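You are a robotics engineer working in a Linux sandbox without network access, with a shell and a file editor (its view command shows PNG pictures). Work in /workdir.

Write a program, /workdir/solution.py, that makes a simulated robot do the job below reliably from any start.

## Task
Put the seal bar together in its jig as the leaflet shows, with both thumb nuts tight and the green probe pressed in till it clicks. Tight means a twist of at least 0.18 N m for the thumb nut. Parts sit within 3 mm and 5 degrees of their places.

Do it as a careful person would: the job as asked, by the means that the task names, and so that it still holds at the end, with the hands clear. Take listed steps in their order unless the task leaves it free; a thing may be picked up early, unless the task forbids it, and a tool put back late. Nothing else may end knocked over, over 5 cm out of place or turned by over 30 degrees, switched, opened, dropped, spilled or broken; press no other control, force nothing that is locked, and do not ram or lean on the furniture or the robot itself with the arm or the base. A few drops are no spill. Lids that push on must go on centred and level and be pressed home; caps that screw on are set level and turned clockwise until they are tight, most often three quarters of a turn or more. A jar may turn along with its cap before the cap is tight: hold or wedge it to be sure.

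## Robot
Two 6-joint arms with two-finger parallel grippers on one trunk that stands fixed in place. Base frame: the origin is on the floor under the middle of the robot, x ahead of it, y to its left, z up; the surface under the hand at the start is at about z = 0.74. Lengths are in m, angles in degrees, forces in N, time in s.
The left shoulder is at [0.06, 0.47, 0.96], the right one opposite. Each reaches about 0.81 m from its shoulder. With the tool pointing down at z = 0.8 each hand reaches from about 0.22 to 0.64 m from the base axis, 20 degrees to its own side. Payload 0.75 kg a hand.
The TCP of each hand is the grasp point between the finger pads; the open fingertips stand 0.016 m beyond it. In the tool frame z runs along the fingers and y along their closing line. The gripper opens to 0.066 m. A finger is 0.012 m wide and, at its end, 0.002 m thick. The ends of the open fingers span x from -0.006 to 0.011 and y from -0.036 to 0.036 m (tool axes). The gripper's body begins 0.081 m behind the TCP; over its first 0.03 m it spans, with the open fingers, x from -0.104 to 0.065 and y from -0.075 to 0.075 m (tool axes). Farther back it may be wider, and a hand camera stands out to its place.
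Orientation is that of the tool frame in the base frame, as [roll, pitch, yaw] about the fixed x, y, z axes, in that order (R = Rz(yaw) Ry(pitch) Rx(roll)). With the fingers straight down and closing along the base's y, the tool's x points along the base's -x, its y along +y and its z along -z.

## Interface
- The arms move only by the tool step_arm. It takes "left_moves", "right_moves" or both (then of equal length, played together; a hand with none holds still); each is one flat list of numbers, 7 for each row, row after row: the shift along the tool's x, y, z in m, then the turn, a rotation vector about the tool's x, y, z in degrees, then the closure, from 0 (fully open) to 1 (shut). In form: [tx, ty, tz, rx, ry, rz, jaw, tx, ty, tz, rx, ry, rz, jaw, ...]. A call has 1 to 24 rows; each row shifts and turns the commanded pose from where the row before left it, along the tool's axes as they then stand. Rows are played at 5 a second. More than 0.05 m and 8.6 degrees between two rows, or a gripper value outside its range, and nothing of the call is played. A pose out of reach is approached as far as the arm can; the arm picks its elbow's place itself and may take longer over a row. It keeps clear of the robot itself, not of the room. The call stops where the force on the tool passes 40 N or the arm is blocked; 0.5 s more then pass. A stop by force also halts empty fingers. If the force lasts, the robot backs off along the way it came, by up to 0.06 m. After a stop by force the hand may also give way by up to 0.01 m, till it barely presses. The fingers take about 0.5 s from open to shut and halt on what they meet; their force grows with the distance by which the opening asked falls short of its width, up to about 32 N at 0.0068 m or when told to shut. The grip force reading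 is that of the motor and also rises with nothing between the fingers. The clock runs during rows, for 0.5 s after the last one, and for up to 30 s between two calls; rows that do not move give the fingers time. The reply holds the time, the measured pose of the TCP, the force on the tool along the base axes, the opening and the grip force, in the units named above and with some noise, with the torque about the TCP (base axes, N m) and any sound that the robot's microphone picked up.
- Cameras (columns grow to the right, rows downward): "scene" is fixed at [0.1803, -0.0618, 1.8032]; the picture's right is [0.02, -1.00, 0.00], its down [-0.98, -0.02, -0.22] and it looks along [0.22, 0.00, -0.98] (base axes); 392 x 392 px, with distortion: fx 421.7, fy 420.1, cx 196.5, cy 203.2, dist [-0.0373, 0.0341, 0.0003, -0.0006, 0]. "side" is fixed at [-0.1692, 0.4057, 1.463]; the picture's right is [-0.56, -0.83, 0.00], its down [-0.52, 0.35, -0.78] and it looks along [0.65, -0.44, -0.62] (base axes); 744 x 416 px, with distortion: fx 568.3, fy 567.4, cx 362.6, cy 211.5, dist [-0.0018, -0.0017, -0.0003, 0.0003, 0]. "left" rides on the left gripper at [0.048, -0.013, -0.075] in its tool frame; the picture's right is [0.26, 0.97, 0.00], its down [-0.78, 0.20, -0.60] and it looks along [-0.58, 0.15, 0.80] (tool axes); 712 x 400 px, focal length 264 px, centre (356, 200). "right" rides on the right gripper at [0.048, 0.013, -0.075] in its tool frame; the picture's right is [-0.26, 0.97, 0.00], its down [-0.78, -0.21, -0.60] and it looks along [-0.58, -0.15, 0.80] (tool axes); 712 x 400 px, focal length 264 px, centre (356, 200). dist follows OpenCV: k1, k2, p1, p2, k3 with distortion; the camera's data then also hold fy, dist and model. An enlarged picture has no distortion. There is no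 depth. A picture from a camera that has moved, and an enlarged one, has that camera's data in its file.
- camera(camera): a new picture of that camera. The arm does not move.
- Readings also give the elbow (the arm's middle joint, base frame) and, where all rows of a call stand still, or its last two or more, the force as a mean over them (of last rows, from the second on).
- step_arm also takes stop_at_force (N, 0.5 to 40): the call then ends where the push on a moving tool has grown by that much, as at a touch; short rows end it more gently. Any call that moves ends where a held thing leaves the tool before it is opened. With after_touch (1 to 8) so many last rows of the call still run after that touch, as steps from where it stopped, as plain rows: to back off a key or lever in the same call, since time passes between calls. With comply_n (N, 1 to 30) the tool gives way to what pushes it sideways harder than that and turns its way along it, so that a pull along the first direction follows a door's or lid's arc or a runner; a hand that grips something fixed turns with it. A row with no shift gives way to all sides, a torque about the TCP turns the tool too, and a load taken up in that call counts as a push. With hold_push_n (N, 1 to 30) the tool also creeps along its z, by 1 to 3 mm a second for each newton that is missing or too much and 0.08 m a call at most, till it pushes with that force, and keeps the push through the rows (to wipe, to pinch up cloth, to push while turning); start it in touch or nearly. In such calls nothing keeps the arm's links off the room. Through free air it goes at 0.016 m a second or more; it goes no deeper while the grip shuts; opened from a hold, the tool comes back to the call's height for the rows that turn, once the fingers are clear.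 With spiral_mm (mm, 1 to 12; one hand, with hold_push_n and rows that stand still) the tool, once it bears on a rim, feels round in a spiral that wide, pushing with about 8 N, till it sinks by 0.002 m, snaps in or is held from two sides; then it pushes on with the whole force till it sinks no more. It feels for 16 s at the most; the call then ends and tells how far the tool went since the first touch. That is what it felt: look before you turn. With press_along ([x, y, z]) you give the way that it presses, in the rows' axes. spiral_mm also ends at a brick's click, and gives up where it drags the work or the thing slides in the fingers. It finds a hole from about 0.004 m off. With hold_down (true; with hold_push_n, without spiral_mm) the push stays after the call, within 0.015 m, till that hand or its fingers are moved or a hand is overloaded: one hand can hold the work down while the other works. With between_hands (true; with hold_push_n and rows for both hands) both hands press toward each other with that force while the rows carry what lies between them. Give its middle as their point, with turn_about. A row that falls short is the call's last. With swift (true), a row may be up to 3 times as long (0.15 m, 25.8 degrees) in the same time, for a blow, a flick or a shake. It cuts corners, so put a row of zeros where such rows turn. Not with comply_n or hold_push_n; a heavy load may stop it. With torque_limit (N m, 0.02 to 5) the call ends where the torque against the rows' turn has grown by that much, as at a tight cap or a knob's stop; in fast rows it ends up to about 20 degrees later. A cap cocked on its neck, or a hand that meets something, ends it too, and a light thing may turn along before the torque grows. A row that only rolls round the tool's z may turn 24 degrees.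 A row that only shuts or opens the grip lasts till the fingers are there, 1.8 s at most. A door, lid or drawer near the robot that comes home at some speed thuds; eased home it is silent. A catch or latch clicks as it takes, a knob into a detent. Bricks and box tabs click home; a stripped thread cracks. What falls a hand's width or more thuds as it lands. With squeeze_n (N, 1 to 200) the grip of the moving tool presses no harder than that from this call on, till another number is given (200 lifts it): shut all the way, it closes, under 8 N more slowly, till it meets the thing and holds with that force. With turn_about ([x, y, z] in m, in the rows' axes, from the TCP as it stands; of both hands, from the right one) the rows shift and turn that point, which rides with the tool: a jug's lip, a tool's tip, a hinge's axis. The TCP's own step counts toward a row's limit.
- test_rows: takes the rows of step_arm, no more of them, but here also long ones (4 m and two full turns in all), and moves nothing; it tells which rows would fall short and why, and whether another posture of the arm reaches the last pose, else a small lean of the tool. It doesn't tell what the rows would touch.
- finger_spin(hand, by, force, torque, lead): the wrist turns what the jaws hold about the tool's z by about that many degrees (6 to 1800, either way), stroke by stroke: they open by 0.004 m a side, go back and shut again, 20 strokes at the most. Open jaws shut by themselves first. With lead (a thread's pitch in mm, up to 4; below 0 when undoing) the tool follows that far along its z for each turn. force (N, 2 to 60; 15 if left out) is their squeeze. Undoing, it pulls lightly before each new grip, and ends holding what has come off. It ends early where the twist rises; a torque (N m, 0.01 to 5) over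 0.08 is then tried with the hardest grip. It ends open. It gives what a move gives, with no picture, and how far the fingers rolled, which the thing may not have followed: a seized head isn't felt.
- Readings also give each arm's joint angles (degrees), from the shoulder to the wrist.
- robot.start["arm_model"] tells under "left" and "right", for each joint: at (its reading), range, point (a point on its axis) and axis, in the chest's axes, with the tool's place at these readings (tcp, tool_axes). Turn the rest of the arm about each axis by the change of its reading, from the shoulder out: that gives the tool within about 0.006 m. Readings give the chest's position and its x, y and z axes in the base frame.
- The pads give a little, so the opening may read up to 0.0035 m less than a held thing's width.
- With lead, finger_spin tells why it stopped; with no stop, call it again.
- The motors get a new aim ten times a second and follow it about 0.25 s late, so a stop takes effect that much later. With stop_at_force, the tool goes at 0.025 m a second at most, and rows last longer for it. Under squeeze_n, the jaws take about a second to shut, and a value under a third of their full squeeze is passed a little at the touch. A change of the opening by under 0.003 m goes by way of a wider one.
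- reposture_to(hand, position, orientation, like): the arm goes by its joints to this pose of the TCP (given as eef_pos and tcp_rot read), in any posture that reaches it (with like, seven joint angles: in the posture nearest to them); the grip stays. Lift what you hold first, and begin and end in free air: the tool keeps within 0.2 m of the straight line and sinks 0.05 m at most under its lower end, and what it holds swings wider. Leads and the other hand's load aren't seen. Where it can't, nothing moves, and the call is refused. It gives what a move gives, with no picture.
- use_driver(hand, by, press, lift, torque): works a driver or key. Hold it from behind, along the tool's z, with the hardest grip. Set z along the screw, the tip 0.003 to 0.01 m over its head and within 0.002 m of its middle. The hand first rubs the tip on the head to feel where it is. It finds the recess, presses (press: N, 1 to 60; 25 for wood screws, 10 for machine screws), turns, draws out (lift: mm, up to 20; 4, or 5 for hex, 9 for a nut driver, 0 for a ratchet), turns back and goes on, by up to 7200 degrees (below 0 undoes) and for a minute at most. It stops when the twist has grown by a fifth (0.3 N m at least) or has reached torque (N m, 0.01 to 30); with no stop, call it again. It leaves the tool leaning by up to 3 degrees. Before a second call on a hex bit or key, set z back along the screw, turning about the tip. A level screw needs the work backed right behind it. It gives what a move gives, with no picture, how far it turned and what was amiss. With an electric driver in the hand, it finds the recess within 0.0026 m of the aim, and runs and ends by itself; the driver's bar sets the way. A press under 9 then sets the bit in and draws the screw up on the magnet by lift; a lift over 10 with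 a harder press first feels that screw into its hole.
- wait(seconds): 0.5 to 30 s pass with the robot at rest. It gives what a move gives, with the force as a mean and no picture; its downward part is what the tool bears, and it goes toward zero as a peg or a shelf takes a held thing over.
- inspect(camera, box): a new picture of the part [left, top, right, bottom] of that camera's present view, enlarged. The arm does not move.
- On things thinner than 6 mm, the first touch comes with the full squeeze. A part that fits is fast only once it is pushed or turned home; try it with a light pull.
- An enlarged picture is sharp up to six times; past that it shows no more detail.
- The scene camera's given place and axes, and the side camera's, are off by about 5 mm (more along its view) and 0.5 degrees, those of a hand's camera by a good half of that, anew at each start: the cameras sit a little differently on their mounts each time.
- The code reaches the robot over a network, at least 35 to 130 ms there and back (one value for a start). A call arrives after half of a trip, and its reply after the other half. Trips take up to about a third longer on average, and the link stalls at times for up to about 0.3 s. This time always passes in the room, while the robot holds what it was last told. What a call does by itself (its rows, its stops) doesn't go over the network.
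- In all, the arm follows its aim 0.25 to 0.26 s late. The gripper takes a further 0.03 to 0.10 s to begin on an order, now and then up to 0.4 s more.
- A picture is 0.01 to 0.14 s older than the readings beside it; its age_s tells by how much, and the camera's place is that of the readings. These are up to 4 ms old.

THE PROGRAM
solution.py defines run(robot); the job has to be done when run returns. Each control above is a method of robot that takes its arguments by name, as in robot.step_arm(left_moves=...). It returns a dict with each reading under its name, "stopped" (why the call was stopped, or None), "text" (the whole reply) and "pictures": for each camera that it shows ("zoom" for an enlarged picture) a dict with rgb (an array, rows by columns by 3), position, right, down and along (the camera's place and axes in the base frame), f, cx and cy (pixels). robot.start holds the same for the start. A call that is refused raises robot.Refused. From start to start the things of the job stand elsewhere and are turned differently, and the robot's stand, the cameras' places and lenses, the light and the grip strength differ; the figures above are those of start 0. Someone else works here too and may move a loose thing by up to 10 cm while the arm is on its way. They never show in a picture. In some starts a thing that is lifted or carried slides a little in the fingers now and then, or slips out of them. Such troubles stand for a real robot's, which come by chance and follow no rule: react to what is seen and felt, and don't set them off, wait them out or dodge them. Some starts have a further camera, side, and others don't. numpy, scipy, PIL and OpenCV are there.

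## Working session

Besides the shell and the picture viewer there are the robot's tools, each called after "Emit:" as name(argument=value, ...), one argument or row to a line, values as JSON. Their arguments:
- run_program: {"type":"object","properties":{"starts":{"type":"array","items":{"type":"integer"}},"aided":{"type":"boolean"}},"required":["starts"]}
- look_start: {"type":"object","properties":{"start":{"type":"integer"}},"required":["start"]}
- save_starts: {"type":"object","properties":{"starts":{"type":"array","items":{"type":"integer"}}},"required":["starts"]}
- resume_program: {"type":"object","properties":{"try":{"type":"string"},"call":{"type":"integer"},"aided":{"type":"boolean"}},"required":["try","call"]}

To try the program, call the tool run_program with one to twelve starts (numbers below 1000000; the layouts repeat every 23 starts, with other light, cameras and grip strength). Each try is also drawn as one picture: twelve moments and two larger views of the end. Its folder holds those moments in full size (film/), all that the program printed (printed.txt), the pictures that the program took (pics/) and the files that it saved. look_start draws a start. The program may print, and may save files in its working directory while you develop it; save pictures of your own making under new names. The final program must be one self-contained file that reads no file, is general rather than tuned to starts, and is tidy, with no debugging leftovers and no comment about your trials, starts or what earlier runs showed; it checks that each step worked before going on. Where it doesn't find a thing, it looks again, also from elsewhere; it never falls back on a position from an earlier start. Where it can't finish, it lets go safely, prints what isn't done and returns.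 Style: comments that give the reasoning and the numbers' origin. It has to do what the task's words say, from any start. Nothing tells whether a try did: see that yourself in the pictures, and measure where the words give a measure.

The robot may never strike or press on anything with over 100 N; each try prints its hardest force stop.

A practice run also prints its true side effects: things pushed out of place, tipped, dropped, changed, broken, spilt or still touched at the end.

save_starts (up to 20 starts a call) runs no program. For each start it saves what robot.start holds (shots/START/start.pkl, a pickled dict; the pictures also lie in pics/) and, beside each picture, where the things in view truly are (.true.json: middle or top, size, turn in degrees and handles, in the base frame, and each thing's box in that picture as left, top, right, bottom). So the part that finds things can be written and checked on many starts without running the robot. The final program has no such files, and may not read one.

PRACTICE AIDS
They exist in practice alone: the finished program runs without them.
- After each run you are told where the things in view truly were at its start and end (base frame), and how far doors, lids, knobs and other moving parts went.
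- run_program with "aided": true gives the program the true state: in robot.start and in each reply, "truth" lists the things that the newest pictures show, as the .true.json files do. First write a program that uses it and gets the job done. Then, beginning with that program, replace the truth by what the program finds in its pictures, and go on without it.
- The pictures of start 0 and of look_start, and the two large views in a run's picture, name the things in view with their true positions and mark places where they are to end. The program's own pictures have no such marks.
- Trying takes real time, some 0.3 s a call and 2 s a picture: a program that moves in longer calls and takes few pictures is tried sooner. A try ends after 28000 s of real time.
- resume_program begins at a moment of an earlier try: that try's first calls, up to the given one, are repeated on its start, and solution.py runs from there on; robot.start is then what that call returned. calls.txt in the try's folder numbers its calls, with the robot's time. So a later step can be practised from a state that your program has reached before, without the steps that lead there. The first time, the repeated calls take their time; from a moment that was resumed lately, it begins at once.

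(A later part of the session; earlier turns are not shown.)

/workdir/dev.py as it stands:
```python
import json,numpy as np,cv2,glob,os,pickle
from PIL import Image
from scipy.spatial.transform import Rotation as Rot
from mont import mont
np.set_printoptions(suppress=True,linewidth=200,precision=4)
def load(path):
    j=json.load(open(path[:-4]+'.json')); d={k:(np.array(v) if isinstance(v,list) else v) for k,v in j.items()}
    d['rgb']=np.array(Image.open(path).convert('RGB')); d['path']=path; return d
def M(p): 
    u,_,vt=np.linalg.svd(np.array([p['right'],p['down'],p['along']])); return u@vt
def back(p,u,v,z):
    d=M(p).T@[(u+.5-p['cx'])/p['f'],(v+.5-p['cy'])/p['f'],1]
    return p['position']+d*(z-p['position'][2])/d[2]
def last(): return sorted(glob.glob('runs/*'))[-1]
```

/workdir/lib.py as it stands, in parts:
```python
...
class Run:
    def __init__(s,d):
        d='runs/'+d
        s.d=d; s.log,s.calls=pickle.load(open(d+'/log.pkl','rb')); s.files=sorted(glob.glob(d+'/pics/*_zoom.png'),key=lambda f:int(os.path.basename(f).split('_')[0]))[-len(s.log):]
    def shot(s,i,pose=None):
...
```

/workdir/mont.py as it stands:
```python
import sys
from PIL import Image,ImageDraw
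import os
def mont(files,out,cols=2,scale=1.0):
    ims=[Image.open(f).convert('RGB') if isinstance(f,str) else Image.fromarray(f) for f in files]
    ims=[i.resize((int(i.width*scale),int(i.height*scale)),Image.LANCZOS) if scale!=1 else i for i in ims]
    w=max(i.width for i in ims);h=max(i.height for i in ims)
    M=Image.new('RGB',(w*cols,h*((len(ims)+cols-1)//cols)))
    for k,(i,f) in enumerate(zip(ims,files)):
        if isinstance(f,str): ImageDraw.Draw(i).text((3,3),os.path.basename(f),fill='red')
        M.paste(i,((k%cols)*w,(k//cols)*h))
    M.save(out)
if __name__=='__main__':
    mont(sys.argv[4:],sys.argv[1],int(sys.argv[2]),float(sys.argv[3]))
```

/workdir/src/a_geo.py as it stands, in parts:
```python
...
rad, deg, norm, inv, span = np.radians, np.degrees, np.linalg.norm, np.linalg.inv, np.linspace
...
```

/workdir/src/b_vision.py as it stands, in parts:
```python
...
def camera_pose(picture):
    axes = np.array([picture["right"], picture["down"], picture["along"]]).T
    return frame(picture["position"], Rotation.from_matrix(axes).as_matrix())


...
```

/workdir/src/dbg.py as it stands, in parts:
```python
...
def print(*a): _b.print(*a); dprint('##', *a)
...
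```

Emit:
run_program(
  starts=[121,77,101,79,64,84,96,60,62,63,66,67],
)

```text
start 121: the program ran to its end; ended at 1720 s after 900 calls; force stops 0; side effects: none; picture: runs/037_start121/film.png
truly, at the start (base frame, m): cartridge heater middle [0.419, 0.34, 0.76], turned -90.0 degrees; cartridge heater middle [0.473, 0.34, 0.76], turned -90.0 degrees; heater clamp middle [0.26, 0.112, 0.748], turned 94.0 degrees; insulating plate middle [0.315, -0.107, 0.751], turned 74.0 degrees; thumb nut middle [0.53, 0.119, 0.749], turned 64.0 degrees; thumb nut middle [0.443, -0.163, 0.749], turned -35.0 degrees; temperature probe middle [0.395, -0.261, 0.749], turned 117.0 degrees; seal bar middle [0.425, 0.05, 0.778], turned -90.0 degrees; leaflet middle [0.706, 0.106, 0.873], turned -83.0 degrees
truly, at the end (base frame, m): cartridge heater middle [0.442, 0.049, 0.768], turned -90.0 degrees; cartridge heater middle [0.41, 0.048, 0.768], turned -90.0 degrees; heater clamp middle [0.425, 0.063, 0.776], turned -90.0 degrees; insulating plate middle [0.426, 0.063, 0.789], turned 90.0 degrees; thumb nut middle [0.426, 0.115, 0.803], turned -28.0 degrees; thumb nut middle [0.426, 0.011, 0.803], turned 171.0 degrees; temperature probe middle [0.426, 0.063, 0.794], turned 113.0 degrees
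The seal bar is put together.

start 77: the program ran to its end; ended at 2127 s after 1113 calls; force stops 0; side effects: none; picture: runs/037_start77/film.png
truly, at the start (base frame, m): cartridge heater middle [0.569, 0.29, 0.76], turned -90.0 degrees; cartridge heater middle [0.623, 0.29, 0.76], turned -90.0 degrees; heater clamp middle [0.425, -0.051, 0.748], turned -47.0 degrees; insulating plate middle [0.382, -0.236, 0.745], turned 100.0 degrees; thumb nut middle [0.698, -0.223, 0.749], turned -28.0 degrees; thumb nut middle [0.668, -0.105, 0.749], turned 74.0 degrees; temperature probe middle [0.521, -0.306, 0.749], turned 26.0 degrees; seal bar middle [0.575, 0.0, 0.778], turned -90.0 degrees
truly, at the end (base frame, m): cartridge heater middle [0.591, -0.001, 0.768], turned -90.0 degrees; cartridge heater middle [0.559, -0.002, 0.768], turned -90.0 degrees; heater clamp middle [0.575, 0.014, 0.776], turned -90.0 degrees; insulating plate middle [0.575, 0.014, 0.789], turned -90.0 degrees; thumb nut middle [0.575, 0.066, 0.803], turned -128.0 degrees; thumb nut middle [0.575, -0.038, 0.803], turned 6.0 degrees; temperature probe middle [0.575, 0.014, 0.794], turned 107.0 degrees
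While fitting the nut: it is no longer where it was
The seal bar is put together.

start 101: the program ran to its end; ended at 2005 s after 1349 calls; force stops 0; side effects: none; picture: runs/037_start101/film.png
truly, at the start (base frame, m): cartridge heater middle [0.519, 0.24, 0.76], turned -90.0 degrees; cartridge heater middle [0.573, 0.24, 0.76], turned -90.0 degrees; heater clamp middle [0.413, 0.249, 0.748], turned 74.0 degrees; insulating plate middle [0.386, -0.238, 0.751], turned -178.0 degrees; thumb nut middle [0.582, -0.186, 0.749], turned -84.0 degrees; thumb nut middle [0.586, -0.118, 0.749], turned 180.0 degrees; temperature probe middle [0.528, -0.287, 0.749], turned -114.0 degrees; seal bar middle [0.525, -0.05, 0.778], turned -90.0 degrees; leaflet middle [0.753, -0.102, 0.873], turned -80.0 degrees
truly, at the end (base frame, m): cartridge heater middle [0.508, -0.05, 0.768], turned -90.0 degrees; cartridge heater middle [0.54, -0.05, 0.768], turned -90.0 degrees; heater clamp middle [0.524, -0.036, 0.776], turned 90.0 degrees; insulating plate middle [0.525, -0.035, 0.789], turned -90.0 degrees; thumb nut middle [0.524, 0.016, 0.803], turned 65.0 degrees; thumb nut middle [0.844, -0.353, 0.754], turned 0.0 degrees; temperature probe middle [0.528, -0.287, 0.749], turned -114.0 degrees
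While fitting the nut: it is not on its seat
While fitting the nut: the fingers missed the nut
While fitting the nut: it is not on its seat
While fitting the nut: it is not in view
While fitting the nut: it is not in view
While fitting the nut: it is not in view
While fitting the nut: it is not in view
While fitting the nut: it is not in view
While fitting the nut: it is not in view
Not fitted: nut, probe

start 79: the program ran to its end; ended at 2113 s after 1177 calls; force stops 0; side effects: none; picture: runs/037_start79/film.png
truly, at the start (base frame, m): cartridge heater middle [0.519, 0.34, 0.76], turned -90.0 degrees; cartridge heater middle [0.573, 0.34, 0.76], turned -90.0 degrees; heater clamp middle [0.443, 0.356, 0.748], turned -84.0 degrees; insulating plate middle [0.417, -0.087, 0.75], turned -75.0 degrees; thumb nut middle [0.369, 0.22, 0.749], turned 88.0 degrees; thumb nut middle [0.604, -0.104, 0.749], turned -118.0 degrees; temperature probe middle [0.682, -0.208, 0.749], turned -32.0 degrees; small rusk box middle [0.392, -0.956, 0.817], turned -93.0 degrees; small rusk box middle [0.474, -0.956, 0.817], turned -89.0 degrees; small rusk box middle [0.556, -0.958, 0.817], turned -87.0 degrees; seal bar middle [0.525, 0.05, 0.778], turned -90.0 degrees; small rusk box middle [0.39, -1.042, 0.817], turned -88.0 degrees; small rusk box middle [0.638, -0.956, 0.817], turned -93.0 degrees; small rusk box middle [0.475, -1.039, 0.817], turned -90.0 degrees
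truly, at the end (base frame, m): cartridge heater middle [0.508, 0.049, 0.768], turned -90.0 degrees; cartridge heater middle [0.54, 0.049, 0.768], turned -90.0 degrees; heater clamp middle [0.524, 0.065, 0.776], turned 90.0 degrees; insulating plate middle [0.524, 0.064, 0.789], turned -90.0 degrees; thumb nut middle [0.524, 0.116, 0.803], turned 70.0 degrees; thumb nut middle [0.524, 0.012, 0.803], turned -159.0 degrees; temperature probe middle [0.525, 0.065, 0.794], turned 105.0 degrees
While fitting the clamp: stopped in row 16 (left hand): the held thing left the tool; the commanded pose is now the measured one
While fitting the probe: the hand does not get down to it
While fitting the probe: the hand does not get down to it
While fitting the probe: the hand does not get down to it
While fitting the probe: the hand does not get down to it
While fitting the probe: the hand does not get down to it
The seal bar is put together.

start 64: the program ran to its end; ended at 2015 s after 1106 calls; force stops 0; side effects: none; picture: runs/037_start64/film.png
truly, at the start (base frame, m): cartridge heater middle [0.519, 0.34, 0.76], turned -90.0 degrees; cartridge heater middle [0.573, 0.34, 0.76], turned -90.0 degrees; heater clamp middle [0.358, 0.142, 0.748], turned 75.0 degrees; insulating plate middle [0.405, -0.094, 0.751], turned 113.0 degrees; thumb nut middle [0.497, -0.273, 0.749], turned -177.0 degrees; thumb nut middle [0.571, -0.203, 0.749], turned -88.0 degrees; temperature probe middle [0.622, 0.101, 0.749], turned -96.0 degrees; seal bar middle [0.525, 0.05, 0.778], turned -90.0 degrees
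truly, at the end (base frame, m): cartridge heater middle [0.541, 0.05, 0.768], turned -90.0 degrees; cartridge heater middle [0.509, 0.05, 0.768], turned -90.0 degrees; heater clamp middle [0.525, 0.065, 0.776], turned -90.0 degrees; insulating plate middle [0.525, 0.065, 0.789], turned 90.0 degrees; thumb nut middle [0.524, 0.116, 0.803], turned -8.0 degrees; thumb nut middle [0.524, 0.012, 0.803], turned -43.0 degrees; temperature probe middle [0.524, 0.065, 0.794], turned 89.0 degrees
The seal bar is put together.

start 84: the program ran to its end; ended at 2171 s after 1141 calls; force stops 1, the hardest at 44 N; side effects: none; picture: runs/037_start84/film.png
truly, at the start (base frame, m): cartridge heater middle [0.569, 0.39, 0.76], turned -90.0 degrees; cartridge heater middle [0.623, 0.39, 0.76], turned -90.0 degrees; heater clamp middle [0.441, 0.336, 0.748], turned -19.0 degrees; insulating plate middle [0.433, 0.032, 0.745], turned -4.0 degrees; thumb nut middle [0.46, -0.056, 0.749], turned 87.0 degrees; thumb nut middle [0.664, -0.096, 0.749], turned 10.0 degrees; temperature probe middle [0.543, -0.151, 0.749], turned 171.0 degrees; small rusk box middle [0.442, -0.906, 0.817], turned -93.0 degrees; small rusk box middle [0.524, -0.906, 0.817], turned -89.0 degrees; seal bar middle [0.575, 0.1, 0.778], turned -90.0 degrees; small rusk box middle [0.606, -0.908, 0.817], turned -87.0 degrees; small rusk box middle [0.44, -0.992, 0.817], turned -88.0 degrees; small rusk box middle [0.525, -0.989, 0.817], turned -90.0 degrees; small rusk box middle [0.688, -0.906, 0.817], turned -93.0 degrees; small rusk box middle [0.608, -0.989, 0.817], turned -90.0 degrees
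truly, at the end (base frame, m): cartridge heater middle [0.59, 0.1, 0.768], turned -90.0 degrees; cartridge heater middle [0.559, 0.1, 0.768], turned -90.0 degrees; heater clamp middle [0.575, 0.115, 0.776], turned 90.0 degrees; insulating plate middle [0.575, 0.115, 0.789], turned -90.0 degrees; thumb nut middle [0.574, 0.167, 0.803], turned 71.0 degrees; thumb nut middle [0.574, 0.063, 0.803], turned -61.0 degrees; temperature probe middle [0.574, 0.115, 0.794], turned 91.0 degrees
While fitting the nut: it is no longer where it was
While fitting the nut: the fingers missed the nut
The seal bar is put together.

start 96: the program ran to its end; ended at 1737 s after 956 calls; force stops 0; side effects: none; picture: runs/037_start96/film.png
truly, at the start (base frame, m): cartridge heater middle [0.519, 0.24, 0.76], turned -90.0 degrees; cartridge heater middle [0.573, 0.24, 0.76], turned -90.0 degrees; heater clamp middle [0.35, 0.162, 0.748], turned -80.0 degrees; insulating plate middle [0.48, -0.418, 0.751], turned -176.0 degrees; thumb nut middle [0.722, -0.305, 0.749], turned -131.0 degrees; thumb nut middle [0.421, -0.086, 0.749], turned 31.0 degrees; temperature probe middle [0.379, -0.191, 0.749], turned 56.0 degrees; seal bar middle [0.525, -0.05, 0.778], turned -90.0 degrees
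truly, at the end (base frame, m): cartridge heater middle [0.509, -0.051, 0.768], turned -90.0 degrees; cartridge heater middle [0.541, -0.051, 0.768], turned -90.0 degrees; heater clamp middle [0.525, -0.036, 0.776], turned -90.0 degrees; insulating plate middle [0.525, -0.036, 0.789], turned 90.0 degrees; thumb nut middle [0.524, -0.089, 0.803], turned 163.0 degrees; thumb nut middle [0.525, 0.015, 0.803], turned 20.0 degrees; temperature probe middle [0.525, -0.037, 0.794], turned 88.0 degrees
While fitting the clamp: it is no longer where it was
The seal bar is put together.

start 60: the program ran to its end; ended at 1737 s after 963 calls; force stops 1, the hardest at 40 N; side effects: none; picture: runs/037_start60/film.png
truly, at the start (base frame, m): cartridge heater middle [0.519, 0.29, 0.76], turned -90.0 degrees; cartridge heater middle [0.573, 0.29, 0.76], turned -90.0 degrees; heater clamp middle [0.395, 0.201, 0.748], turned 125.0 degrees; insulating plate middle [0.42, -0.077, 0.745], turned -87.0 degrees; thumb nut middle [0.573, -0.188, 0.749], turned -59.0 degrees; thumb nut middle [0.324, -0.352, 0.749], turned -103.0 degrees; temperature probe middle [0.474, -0.219, 0.749], turned 69.0 degrees; seal bar middle [0.525, 0.0, 0.778], turned -90.0 degrees; leaflet middle [0.733, -0.024, 0.873], turned -86.0 degrees
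truly, at the end (base frame, m): cartridge heater middle [0.541, -0.002, 0.768], turned -90.0 degrees; cartridge heater middle [0.509, -0.002, 0.768], turned -90.0 degrees; heater clamp middle [0.525, 0.014, 0.776], turned -90.0 degrees; insulating plate middle [0.525, 0.014, 0.789], turned -90.0 degrees; thumb nut middle [0.525, 0.066, 0.803], turned -122.0 degrees; thumb nut middle [0.525, -0.038, 0.803], turned -14.0 degrees; temperature probe middle [0.525, 0.014, 0.794], turned 80.0 degrees
While fitting the plate: it is no longer where it was
The seal bar is put together.

start 62: the program ran to its end; ended at 1769 s after 973 calls; force stops 0; side effects: none; picture: runs/037_start62/film.png
truly, at the start (base frame, m): cartridge heater middle [0.469, 0.34, 0.76], turned -90.0 degrees; cartridge heater middle [0.523, 0.34, 0.76], turned -90.0 degrees; heater clamp middle [0.363, 0.286, 0.748], turned -100.0 degrees; insulating plate middle [0.594, -0.333, 0.745], turned -141.0 degrees; thumb nut middle [0.369, -0.054, 0.749], turned 130.0 degrees; thumb nut middle [0.552, -0.191, 0.749], turned -13.0 degrees; temperature probe middle [0.512, -0.133, 0.749], turned 73.0 degrees; seal bar middle [0.475, 0.05, 0.778], turned -90.0 degrees
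truly, at the end (base frame, m): cartridge heater middle [0.49, 0.05, 0.768], turned -90.0 degrees; cartridge heater middle [0.458, 0.05, 0.768], turned -90.0 degrees; heater clamp middle [0.474, 0.065, 0.776], turned 90.0 degrees; insulating plate middle [0.475, 0.065, 0.789], turned -90.0 degrees; thumb nut middle [0.474, 0.117, 0.803], turned 55.0 degrees; thumb nut middle [0.474, 0.013, 0.803], turned -124.0 degrees; temperature probe middle [0.474, 0.065, 0.794], turned 89.0 degrees
The seal bar is put together.

start 63: the program ran to its end; ended at 1333 s after 771 calls; force stops 0; side effects: none; picture: runs/037_start63/film.png
truly, at the start (base frame, m): cartridge heater middle [0.519, 0.24, 0.76], turned -90.0 degrees; cartridge heater middle [0.573, 0.24, 0.76], turned -90.0 degrees; heater clamp middle [0.394, 0.19, 0.748], turned -143.0 degrees; insulating plate middle [0.408, -0.272, 0.755], turned -89.0 degrees; thumb nut middle [0.55, -0.393, 0.749], turned -14.0 degrees; thumb nut middle [0.442, -0.115, 0.749], turned 25.0 degrees; temperature probe middle [0.538, -0.281, 0.749], turned 164.0 degrees; seal bar middle [0.525, -0.05, 0.778], turned -90.0 degrees; leaflet middle [0.752, -0.158, 0.873], turned -92.0 degrees
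truly, at the end (base frame, m): cartridge heater middle [0.541, -0.05, 0.768], turned -90.0 degrees; cartridge heater middle [0.509, -0.051, 0.768], turned -90.0 degrees; heater clamp middle [0.525, -0.035, 0.776], turned 90.0 degrees; insulating plate middle [0.524, -0.035, 0.789], turned -90.0 degrees; thumb nut middle [0.524, -0.087, 0.809], turned -125.0 degrees; thumb nut middle [0.524, 0.017, 0.803], turned 49.0 degrees; temperature probe middle [0.538, -0.281, 0.749], turned 164.0 degrees
While fitting the nut: the fingers missed the nut
While fitting the nut: the right hand has met something
While fitting the nut: the right hand has met something
While fitting the nut: the right hand has met something
While fitting the nut: the right hand has met something
While fitting the nut: the right hand has met something
While fitting the nut: the right hand has met something
While fitting the nut: the right hand has met something
Not fitted: nut, probe

start 66: the program ran to its end; ended at 2293 s after 1327 calls; force stops 0; side effects: none; picture: runs/037_start66/film.png
truly, at the start (base frame, m): cartridge heater middle [0.469, 0.24, 0.76], turned -90.0 degrees; cartridge heater middle [0.523, 0.24, 0.76], turned -90.0 degrees; heater clamp middle [0.311, 0.026, 0.748], turned 81.0 degrees; insulating plate middle [0.567, -0.199, 0.745], turned -93.0 degrees; thumb nut middle [0.419, -0.351, 0.749], turned -104.0 degrees; thumb nut middle [0.56, -0.014, 0.749], turned -1.0 degrees; temperature probe middle [0.315, -0.187, 0.749], turned 151.0 degrees; seal bar middle [0.475, -0.05, 0.778], turned -90.0 degrees; leaflet middle [0.719, -0.179, 0.873], turned -92.0 degrees
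truly, at the end (base frame, m): cartridge heater middle [0.459, -0.051, 0.768], turned -90.0 degrees; cartridge heater middle [0.491, -0.051, 0.768], turned -90.0 degrees; heater clamp middle [0.475, -0.036, 0.776], turned 90.0 degrees; insulating plate middle [0.475, -0.036, 0.789], turned -90.0 degrees; thumb nut middle [0.475, -0.088, 0.803], turned -179.0 degrees; thumb nut middle [0.475, 0.016, 0.803], turned -32.0 degrees; temperature probe middle [0.475, -0.036, 0.794], turned 77.0 degrees
While fitting the clamp: it is no longer where it was
The seal bar is put together.

start 67: the program ran to its end; ended at 1941 s after 1049 calls; force stops 0; side effects: none; picture: runs/037_start67/film.png
truly, at the start (base frame, m): cartridge heater middle [0.519, 0.24, 0.76], turned -90.0 degrees; cartridge heater middle [0.573, 0.24, 0.76], turned -90.0 degrees; heater clamp middle [0.385, 0.271, 0.748], turned 136.0 degrees; insulating plate middle [0.392, -0.257, 0.755], turned -167.0 degrees; thumb nut middle [0.6, -0.15, 0.749], turned -136.0 degrees; thumb nut middle [0.543, -0.269, 0.749], turned 178.0 degrees; temperature probe middle [0.554, -0.429, 0.749], turned 12.0 degrees; small rusk box middle [0.392, -1.056, 0.817], turned -93.0 degrees; seal bar middle [0.525, -0.05, 0.778], turned -90.0 degrees; small rusk box middle [0.474, -1.056, 0.817], turned -89.0 degrees; small rusk box middle [0.556, -1.058, 0.817], turned -87.0 degrees; small rusk box middle [0.39, -1.142, 0.817], turned -88.0 degrees
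truly, at the end (base frame, m): cartridge heater middle [0.54, -0.052, 0.768], turned -90.0 degrees; cartridge heater middle [0.509, -0.052, 0.768], turned -90.0 degrees; heater clamp middle [0.525, -0.036, 0.776], turned -90.0 degrees; insulating plate middle [0.524, -0.036, 0.789], turned 91.0 degrees; thumb nut middle [0.524, -0.089, 0.803], turned -131.0 degrees; thumb nut middle [0.525, 0.015, 0.803], turned -169.0 degrees; temperature probe middle [0.524, -0.037, 0.794], turned 89.0 degrees
While fitting the heater: the cameras do not make it out in the hand
While fitting the heater: stopped in row 8 (right hand): the held thing left the tool; the commanded pose is now the measured one
The seal bar is put together.
```

```bash
cd /workdir; tail -75 runs/037_start63/calls.txt | cut -c1-150 | tr '\n' ';'; echo; grep -v -E "step_arm$|inspect$" runs/037_start{63,101,84,60,79}/calls.txt | cut -c1-220 | head -20
```

```text
697 1165.4 s step_arm;698 1167.3 s step_arm;699 1169.7 s step_arm;700 1169.7 s inspect;701 1169.8 s inspect;702 1171.0 s inspect;703 1171.6 s inspect;704 1176.2 s step_arm;705 1180.0 s step_arm;706 1180.0 s inspect;707 1185.9 s step_arm;708 1189.1 s step_arm;709 1189.1 s inspect;710 1190.5 s step_arm;711 1191.3 s step_arm;712 1192.0 s step_arm;713 1192.8 s step_arm;714 1193.5 s step_arm;715 1194.3 s step_arm;716 1195.0 s step_arm;717 1195.8 s step_arm;718 1196.5 s step_arm;719 1197.3 s step_arm;720 1198.0 s step_arm;721 1199.4 s step_arm;722 1200.3 s step_arm;723 1203.2 s step_arm;724 1209.9 s step_arm;725 1212.9 s step_arm;726 1213.8 s step_arm;727 1213.9 s inspect;728 1213.9 s inspect;729 1215.0 s inspect;730 1215.1 s inspect;731 1215.5 s inspect;732 1221.3 s step_arm;733 1222.3 s step_arm;734 1224.2 s step_arm;735 1229.5 s step_arm;736 1231.7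 s step_arm;737 1233.8 s step_arm;738 1237.6 s step_arm;739 1239.1 s step_arm;740 1242.9 s step_arm;741 1243.7 s step_arm;742 1244.5 s step_arm;743 1246.0 s step_arm;744 1251.5 s step_arm;745 1253.9 s step_arm;746 1260.7 s step_arm;747 1262.1 s step_arm;748 1262.8 s step_arm;749 1262.9 s inspect;750 1262.9 s inspect;751 1264.2 s inspect;752 1268.2 s step_arm;753 1269.2 s step_arm;754 1274.6 s step_arm;755 1275.6 s step_arm;756 1282.4 s step_arm;757 1284.2 s step_arm;758 1284.9 s step_arm;759 1290.0 s step_arm;760 1296.8 s step_arm;761 1298.3 s step_arm;762 1299.1 s step_arm;763 1304.1 s step_arm;764 1311.0 s step_arm;765 1312.5 s step_arm;766 1313.3 s step_arm;767 1318.1 s step_arm;768 1325.0 s step_arm;769 1327.1 s step_arm;770 1328.1 s step_arm;771 1333.4 s step_arm;
```

View /workdir/runs/037_start63/film.png

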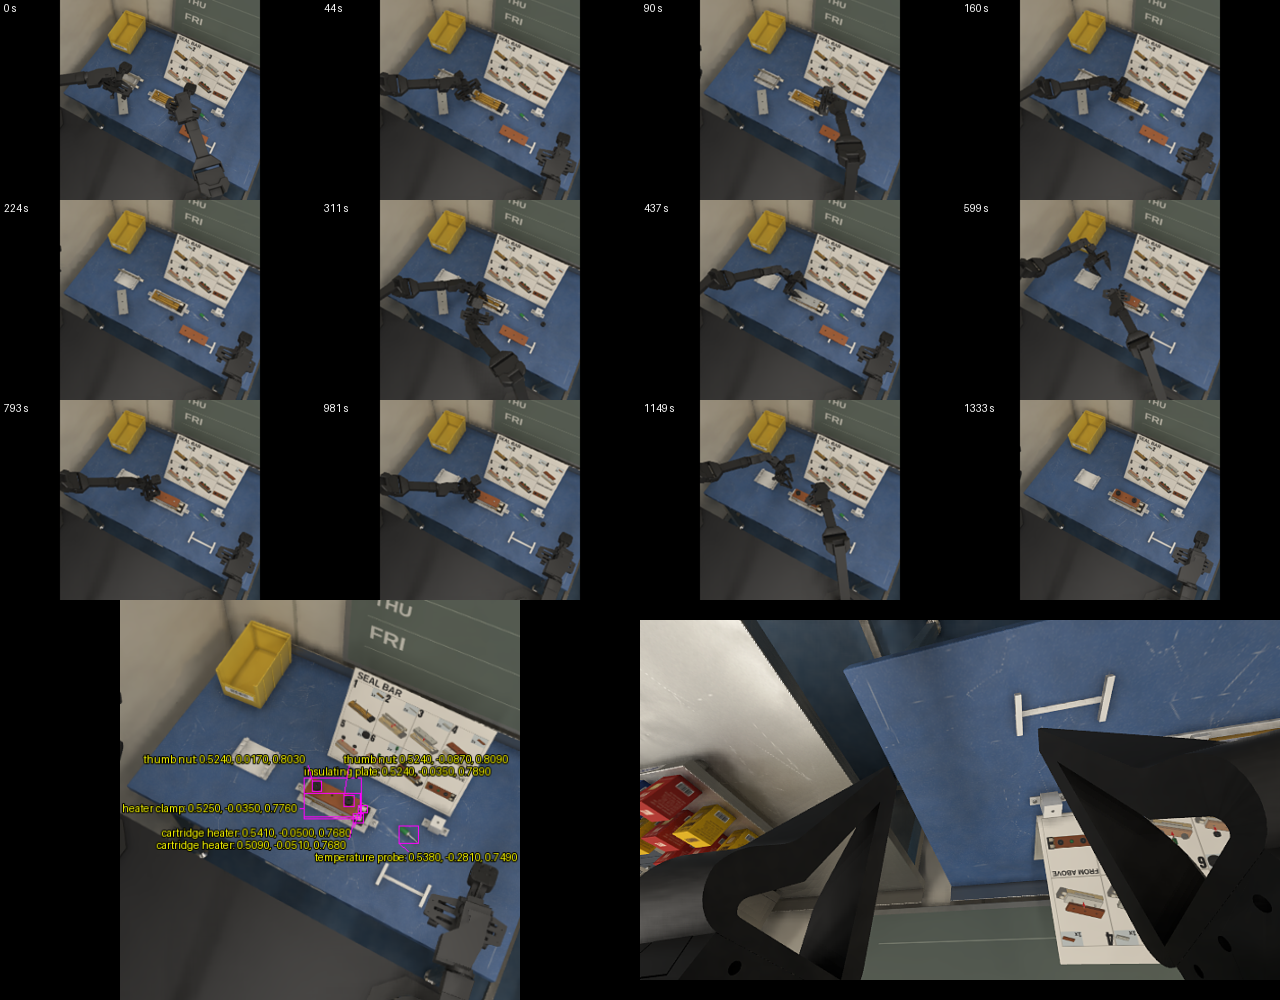

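```bash
cd /workdir && cat > pz.py <<'E'
# pz.py RUN last_n | idx... : montage of a clean run's own pictures
import glob,json,os,sys,numpy as np,cv2
from PIL import Image
from mont import mont
d='runs/'+sys.argv[1]; fs=sorted(glob.glob(d+'/pics/*_zoom.png'),key=lambda f:int(os.path.basename(f).split('_')[0]))
calls=[l.split() for l in open(d+'/calls.txt') if l.split()[-1]=='inspect']
assert len(calls)==len(fs),(len(calls),len(fs))
by={int(c[0]):f for c,f in zip(calls,fs)}; tm={int(c[0]):c[1] for c in calls}
a=sys.argv[4:]
if a[0]=='r': ks=[k for k in by if int(a[1])<=k<=int(a[2]) and (len(a)>3 or json.load(open(by[k][:-4]+'.json'))['position'][2]<1.5)]
else: ks=list(map(int,a))
ims=[]
for k in ks:
    j=json.load(open(by[k][:-4]+'.json')); im=np.array(Image.open(by[k]).convert('RGB'))
    if im.shape[1]<700: im=np.pad(im,((0,400-im.shape[0]),(0,712-im.shape[1]),(0,0)))
    cv2.putText(im,str(k),(5,36),0,1.2,(255,255,0),2); ims.append(im); print(k,tm[k],np.round(j['position'],3),np.round(j['along'],2))
mont(ims,'v/a.png',int(sys.argv[2]),float(sys.argv[3]))
E
python3 pz.py 037_start63 3 0.6 r 698 771
```

```text
700 1169.7 [0.484 0.137 0.951] [ 0.46 -0.85 -0.26]
701 1169.8 [0.484 0.137 0.951] [ 0.46 -0.85 -0.26]
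702 1171.0 [ 0.552 -0.075  0.953] [-0.38 -0.28 -0.88]
706 1180.0 [ 0.514 -0.048  0.909] [ 0.15 -0.56 -0.82]
709 1189.1 [ 0.54  -0.142  0.914] [-0.19  0.68 -0.71]
727 1213.9 [0.336 0.041 0.908] [ 0.91 -0.37 -0.18]
728 1213.9 [0.336 0.041 0.908] [ 0.91 -0.37 -0.18]
729 1215.0 [ 0.548 -0.304  0.927] [ 0.24  0.64 -0.73]
730 1215.1 [ 0.548 -0.304  0.927] [ 0.24  0.64 -0.73]
749 1262.9 [ 0.323 -0.052  0.882] [ 0.92 -0.28 -0.26]
750 1262.9 [ 0.323 -0.052  0.882] [ 0.92 -0.28 -0.26]
```

View /workdir/v/a.png

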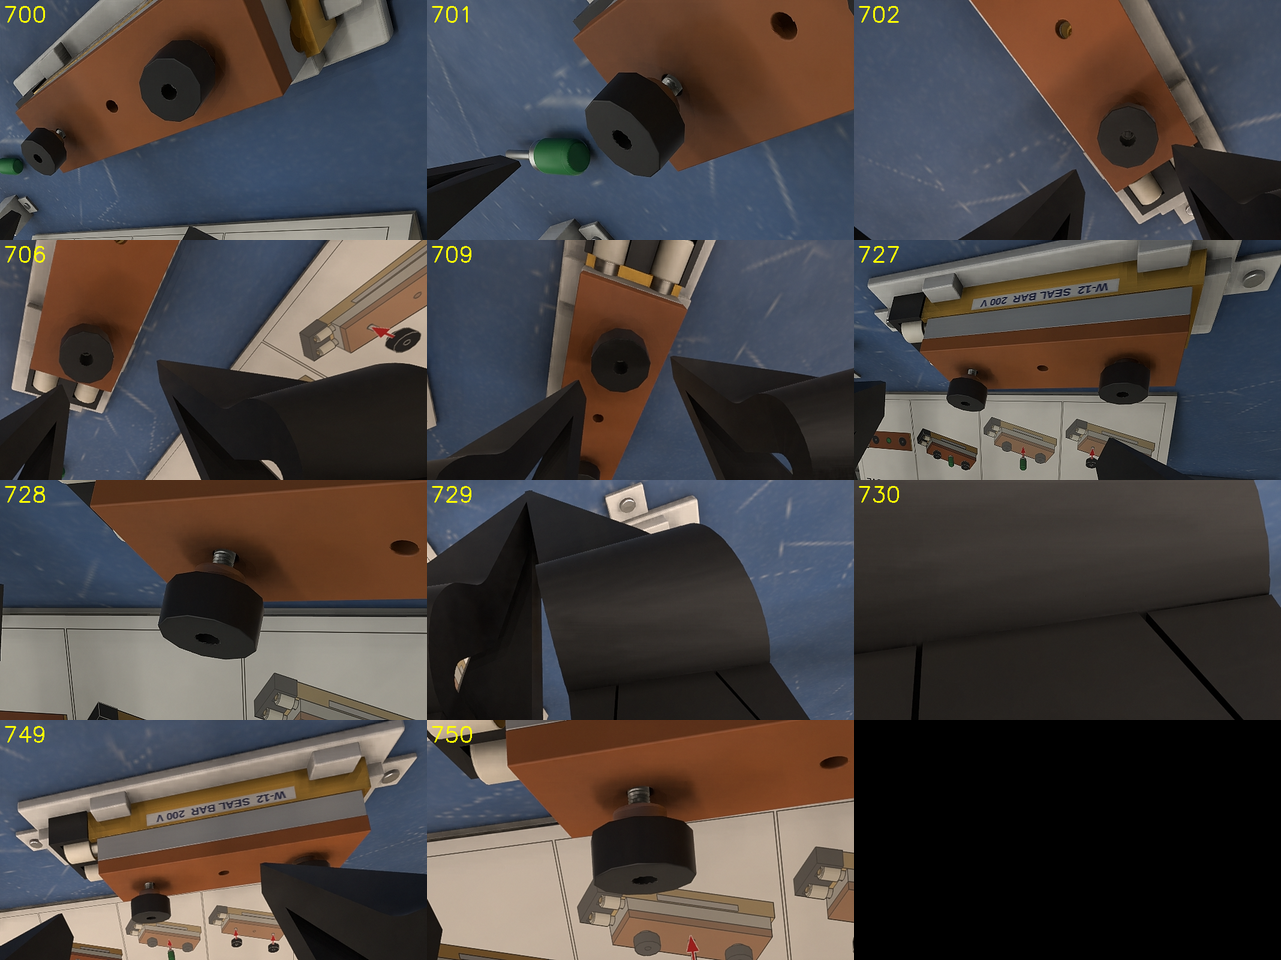

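```bash
cd /workdir && grep -h "REPLY" runs/0[23]*/dbg.txt | sed -E 's/REPLY [0-9.]+//; s/[0-9]+(\.[0-9]+)?/N/g' | sort | uniq -c | sort -rn | head -20 | cut -c1-330; cat > solution.py <<'E'
def run(robot):
    print(robot.start["text"])
    print(robot.step_arm(right_moves=[0,0,0,0,0,0,0.4]*3)["text"])
    print(robot.test_rows(right_moves=[0,0,0,0,0,0,0.4])["text"])
E
```

```text
   1875     ['stops so far: N, the hardest at N N']
    482     ['stops so far: N']
     35     ['heard: snap']
     12     ['stopped in row N (left hand): the torque grew by the amount asked; the commanded pose is now the measured one']
      5     ['stopped in row N (left hand): the held thing left the tool; the commanded pose is now the measured one']
      4     ['stops so far: N, the hardest at N N', 'stopped in row N (right hand): the force on the tool passed its limit at N N (the readings are from after the stop); the commanded pose is now the measured one']
      2     ['stops so far: N, the hardest at N N', 'stopped in row N (left hand): the force on the tool passed its limit at N N (the readings are from after the stop); the commanded pose is now the measured one']
      2     ['stopped in row N (right hand): the torque grew by the amount asked; the commanded pose is now the measured one']
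      1     ['stops so far: N, the hardest at N N', 'stopped in row N (right hand): the torque grew by the amount asked; the commanded pose is now the measured one']
      1     ['stops so far: N, the hardest at N N', 'stopped in row N (right hand): the arm was blocked; the commanded pose is now the measured one']
      1     ['stops so far: N, the hardest at N N', 'stopped in row N (right hand): the arm was blocked (hand on something outside); the commanded pose is now the measured one']
      1     ['stops so far: N, the hardest at N N', 'stopped in row N (left hand): the torque grew by the amount asked; the commanded pose is now the measured one']
      1     ['stops so far: N, the hardest at N N', 'stopped in row N (left hand): the arm was blocked (hand on something outside); the commanded pose is now the measured one']
      1     ['stops so far: N', 'stopped in row N (right hand): the held thing left the tool; the commanded pose is now the measured one']
      1     ['stops so far: N', 'stopped in row N (left hand): the arm was blocked (hand on something outside); the commanded pose is now the measured one']
```

Emit:
resume_program(
  try="037_start63",
  call=720,
)

```text
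start 63: the program ran to its end; ended at 1199 s after 2 calls; force stops 0; side effects: none; picture: runs/038_start63/film.png
truly, at the start (base frame, m): cartridge heater middle [0.519, 0.24, 0.76], turned -90.0 degrees; cartridge heater middle [0.573, 0.24, 0.76], turned -90.0 degrees; heater clamp middle [0.394, 0.19, 0.748], turned -143.0 degrees; insulating plate middle [0.408, -0.272, 0.755], turned -89.0 degrees; thumb nut middle [0.55, -0.393, 0.749], turned -14.0 degrees; thumb nut middle [0.442, -0.115, 0.749], turned 25.0 degrees; temperature probe middle [0.538, -0.281, 0.749], turned 164.0 degrees; seal bar middle [0.525, -0.05, 0.778], turned -90.0 degrees; leaflet middle [0.752, -0.158, 0.873], turned -92.0 degrees
truly, at the end (base frame, m): cartridge heater middle [0.541, -0.05, 0.768], turned -90.0 degrees; cartridge heater middle [0.509, -0.051, 0.768], turned -90.0 degrees; heater clamp middle [0.525, -0.035, 0.776], turned 90.0 degrees; insulating plate middle [0.524, -0.035, 0.789], turned -90.0 degrees; thumb nut middle [0.524, -0.087, 0.809], turned -125.0 degrees; thumb nut middle [0.524, 0.017, 0.803], turned 49.0 degrees; temperature probe middle [0.538, -0.281, 0.749], turned 164.0 degrees; seal bar middle [0.524, -0.049, 0.778], turned -90.0 degrees; leaflet middle [0.752, -0.158, 0.873], turned -92.0 degrees
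clock: 1198.0
left_eef_pos: [0.2626, 0.4674, 1.0244]
left_tcp_rot: [-175.1, 0.4, -178.5]
left_contact_force: [1.7, -0.1, -0.3]
left_moment: [-0.02, -0.04, -0.03]
left_finger_gap: 0.0656
left_finger_force: 0.0
left_joint angles: [-4.0, -29.8, 0.0, 124.9, 4.9, 84.8, -3.0]
left_elbow: [-0.0358, 0.4628, 1.2494]
right_eef_pos: [0.5158, -0.09, 0.9056]
right_tcp_rot: [179.9, 8.9, -61.3]
right_contact_force: [0.7, 0.2, -2.5]
right_moment: [0.05, -0.03, 0.04]
right_finger_gap: 0.0404
right_finger_force: 0.2
right_joint angles: [36.9, 64.2, 0.0, 13.1, 8.9, 101.4, -80.0]
right_elbow: [0.2968, -0.2935, 1.038]
right hand out of reach, approached as far as the arm can: row 1 (row 1: the arm is stretched; short by 0.04 m and 1.0 degrees)
right joints allow a turn about the tool's z of: [250.0, -90.0]
chest position: [0.0001, -0.0002, 0.9599]
chest axes: [[1.0, 0.0, 0.0], [0.0, 1.0, 0.0], [0.0, 0.0, 1.0]]
clock: 1199.2
left_eef_pos: [0.2626, 0.4674, 1.0244]
left_tcp_rot: [-175.1, 0.4, -178.5]
left_contact_force: [0.9, -0.9, 0.6]
left_mean force: [1.9, 0.29, 0.22]
left_moment: [-0.04, -0.03, -0.03]
left_finger_gap: 0.0656
left_finger_force: 0.1
left_joint angles: [-4.0, -29.8, 0.0, 124.9, 4.9, 84.8, -3.0]
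left_elbow: [-0.0358, 0.4628, 1.2494]
right_eef_pos: [0.5158, -0.0898, 0.9072]
right_tcp_rot: [-179.9, 8.9, -61.2]
right_contact_force: [0.7, 0.6, -2.9]
right_mean force: [0.44, -0.15, -2.89]
right_moment: [0.07, -0.06, 0.06]
right_finger_gap: 0.0404
right_finger_force: 0.1
right_joint angles: [36.9, 63.9, 0.0, 13.5, 8.9, 101.2, -80.1]
right_elbow: [0.2976, -0.2932, 1.0407]
right joints allow a turn about the tool's z of: [250.0, -90.0]
chest position: [0.0001, -0.0002, 0.9599]
chest axes: [[1.0, 0.0, 0.0], [0.0, 1.0, 0.0], [0.0, 0.0, 1.0]]
every row is in reach
```

```bash
cd /workdir && cat > q8.py <<'E'
from lib import *
import re
np.set_printoptions(suppress=True,precision=1,linewidth=200)
lo=np.full(6,999.);hi=-lo; tot=0; low=[]
for d in sorted(glob.glob('runs/0[23]*/log.pkl')):
    try: _,calls=pickle.load(open(d,'rb'))
    except Exception: continue
    for i,c in enumerate(calls):
        tot+=1
        m=[l for l in c['text'].split('\n') if 'reach' in l or 'short' in l or 'clear of' in l]
        if m: print(d.split('/')[1],i,deg(c['aim']),deg(c['q']),m[0][-100:])
        else:
            lo=np.minimum(lo,deg(c['aim'])); hi=np.maximum(hi,deg(c['aim']))
            if deg(c['aim'][2])<16: low.append((d.split('/')[1],i,deg(c['aim'][1:3]).round(1).tolist(),deg(c['q'][1:3]).round(1).tolist()))
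print(tot,lo,hi); print(len(low),low[:30])
s=pickle.load(open('shots/0/start.pkl','rb'))
print([j['range'] for j in (s['arm_model']['right']['joints'] if 'joints' in s['arm_model']['right'] else [])] or s['arm_model']['right'])
E
python3 q8.py | cut -c1-1500 | head -70
```

```text
023_start4 373 [ 36.9  71.4  18.6  12.8  78.5 -55.2] [ 37.3  70.8  22.3  12.6  76.6 -55.6]  arm can: row 1 (row 1: joint 2 at its end (1 is at the shoulder); short by 0.008 m and 1.0 degrees)
036_start98 38 [-65.9  38.1  94.1   2.   47.1  24.8] [-66.2  37.5  94.1   3.2  47.8  23.2] as the arm can: row 1 (row 1: the arm would meet the robot's body; short by 0.003 m and 0.0 degrees)
036_start98 40 [-65.7  38.6  94.4   1.8  46.9  25.7] [-66.2  37.6  94.2   3.2  47.8  23.2] as the arm can: row 1 (row 1: the arm would meet the robot's body; short by 0.003 m and 0.0 degrees)
036_start98 42 [-65.5  39.1  94.6   2.   46.6  26.4] [-66.2  37.6  94.2   3.2  47.8  23.2] as the arm can: row 1 (row 1: the arm would meet the robot's body; short by 0.003 m and 0.0 degrees)
35694 [ -82.   -30.9   14.5 -108.7   11.3 -170.6] [ 81.5  73.9 146.9 108.5 119.4 170.3]
5 [('023_start4', 383, [73.7, 15.4], [70.3, 23.8]), ('023_start4', 384, [73.9, 14.5], [70.8, 22.1]), ('023_start4', 385, [70.9, 15.2], [71.9, 17.3]), ('023_start4', 392, [73.2, 15.7], [71.1, 21.5]), ('023_start4', 425, [70.9, 14.9], [69.8, 20.5])]
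{'at': [51.49, 14.25, 0.0, 80.83, 0.0, 86.23, 51.14], 'range': [[-175.0, 175.0], [-104.0, 70.0], [0.0, 0.0], [2.0, 178.0], [-175.0, 175.0], [-105.0, 126.0], [-175.0, 175.0]], 'point': [[0.06, -0.47, -0.048], [0.06, -0.47, 0.0], [0.06, -0.47, 0.0], [0.1419, -0.3671, 0.2761], [0.266, -0.2112, 0.2584], [0.328, -0.1332, 0.2495], [0.3265, -0.1351, 0.1448]], 'axis': [[0.0, 0.0, 1.0], [-0.7825, 0.6227, 0.0], [0.0, 0.0, 0.0], [-0.7825, 0.6227, 0.0], [0.6202, 0.7794, -0.0886], [-0.7825, 0.6226, -0.0001], [-0.0142, -0.018, -0.9997]], 'slides': [False, False, False, False, False, False, False], 'tcp': [0.3252, -0.1368, 0.0498], 'tool_axes': [[-0.9999, -0.0051, 0.0135], [-0.0054, 0.9998, -0.0179], [-0.0134, -0.018, -0.9997]]}
```

```bash
cd /workdir && grep -H STROKE runs/0{25,29,31}_*/dbg.txt | sed 's/runs.//; s/.dbg.txt:STROKE//' | awk '{gsub(/[\[\],]/,""); print $1,$2,$3,"sh",$5,$11,"el",$6,$12,"wr",$8,$14}' | sort -k8 -n | head -30; awk '{printf "%s%s ", ($4=="inspect"?"I":""), $1} END{print ""}' runs/037_start101/calls.txt | tr ' ' '\n' | grep I | tr -d I | awk '$1>640' | tr '\n' ' ' | cut -c1-900
```

```text
029_start55 right 176 sh 66.0 66.0 el 26.0 27.0 wr 87.0 86.0
029_start61 left 184 sh 66.0 65.0 el 26.0 29.0 wr 88.0 85.0
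031_start78 right 184 sh 66.0 65.0 el 26.0 27.0 wr 87.0 87.0
025_start37 left 144 sh 66.0 64.0 el 27.0 31.0 wr 81.0 78.0
025_start38 left 180 sh 66.0 66.0 el 27.0 26.0 wr 88.0 88.0
025_start40 right 184 sh 66.0 64.0 el 27.0 30.0 wr 88.0 85.0
025_start26 left 152 sh 66.0 66.0 el 28.0 28.0 wr 82.0 82.0
029_start58 left 184 sh 66.0 62.0 el 28.0 35.0 wr 90.0 84.0
025_start36 left 144 sh 66.0 66.0 el 29.0 28.0 wr 82.0 82.0
025_start37 left 148 sh 65.0 65.0 el 29.0 29.0 wr 79.0 80.0
029_start21 right 160 sh 66.0 64.0 el 29.0 32.0 wr 85.0 83.0
029_start49 left 152 sh 66.0 66.0 el 29.0 29.0 wr 81.0 81.0
029_start50 right 160 sh 66.0 65.0 el 29.0 31.0 wr 85.0 83.0
025_start39 left 144 sh 66.0 65.0 el 31.0 34.0 wr 78.0 77.0
031_start51 right 128 sh 66.0 66.0 el 31.0 32.0 wr 72.0 72.0
031_start57 left 144 sh 66.0 65.0 el 32.0 34.0 wr 81.0 80.0
031_start65 left 140 sh 65.0 66.0 el 32.0 31.0 wr 77.0 78.0
031_start68 right 124 sh 66.0 64.0 el 32.0 36.0 wr 72.0 70.0
025_start36 right 136 sh 66.0 65.0 el 33.0 35.0 wr 73.0 72.0
029_start20 left 152 sh 64.0 66.0 el 33.0 29.0 wr 81.0 83.0
029_start50 left 120 sh 66.0 66.0 el 33.0 33.0 wr 70.0 69.0
029_start50 left 120 sh 66.0 66.0 el 33.0 34.0 wr 70.0 68.0
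031_start54 left 116 sh 66.0 65.0 el 34.0 36.0 wr 67.0 66.0
025_start38 left 108 sh 65.0 65.0 el 35.0 36.0 wr 65.0 64.0
025_start40 left 120 sh 65.0 65.0 el 35.0 34.0 wr 68.0 68.0
029_start21 left 120 sh 65.0 64.0 el 35.0 38.0 wr 67.0 66.0
029_start58 left 104 sh 65.0 65.0 el 36.0 36.0 wr 65.0 65.0
031_start56 left 112 sh 66.0 64.0 el 36.0 39.0 wr 66.0 64.0
031_start57 right 124 sh 64.0 66.0 el 36.0 32.0 wr 69.0 72.0
031_start78 left 120 sh 66.0 66.0 el 36.0 36.0 wr 68.0 67.0
648 649 650 651 656 657 658 659 663 666 811 812 813 814 818 819 820 821 822 823 826 835 840 842 848 849 850 851 857 858 859 860 882 883 884 885 890 891 892 893 897 900 918 919 920 924 925 926 927 928 931 932 933 934 935 939 940 941 942 943 944 945 946 947 948 949 950 951 952 955 956 957 958 959 960 962 963 964 965 966 967 968 969 970 972 973 974 975 976 977 978 979 980 984 985 986 987 988 989 991 992 993 994 995 996 997 999 1000 1001 1002 1003 1004 1005 1006 1007 1009 1010 1011 1012 1013 1014 1015 1016 1017 1018 1019 1020 1021 1022 1023 1026 1027 1028 1029 1030 1031 1033 1034 1035 1036 1037 1038 1039 1040 1041 1043 1044 1045 1046 1047 1048 1049 1050 1051 1055 1056 1057 1058 1059 1061 1062 1063 1064 1065 1066 1067 1068 1070 1071 1072 1073 1074 1075 1076 1077 1078 1080 1081 1082 1083 1084 1085 1086 1087 1088 1089 1092 1096 1097 1098 1099 1100 1101 1103 1104 1105 1106 1107 1108 1109 1110 11
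```

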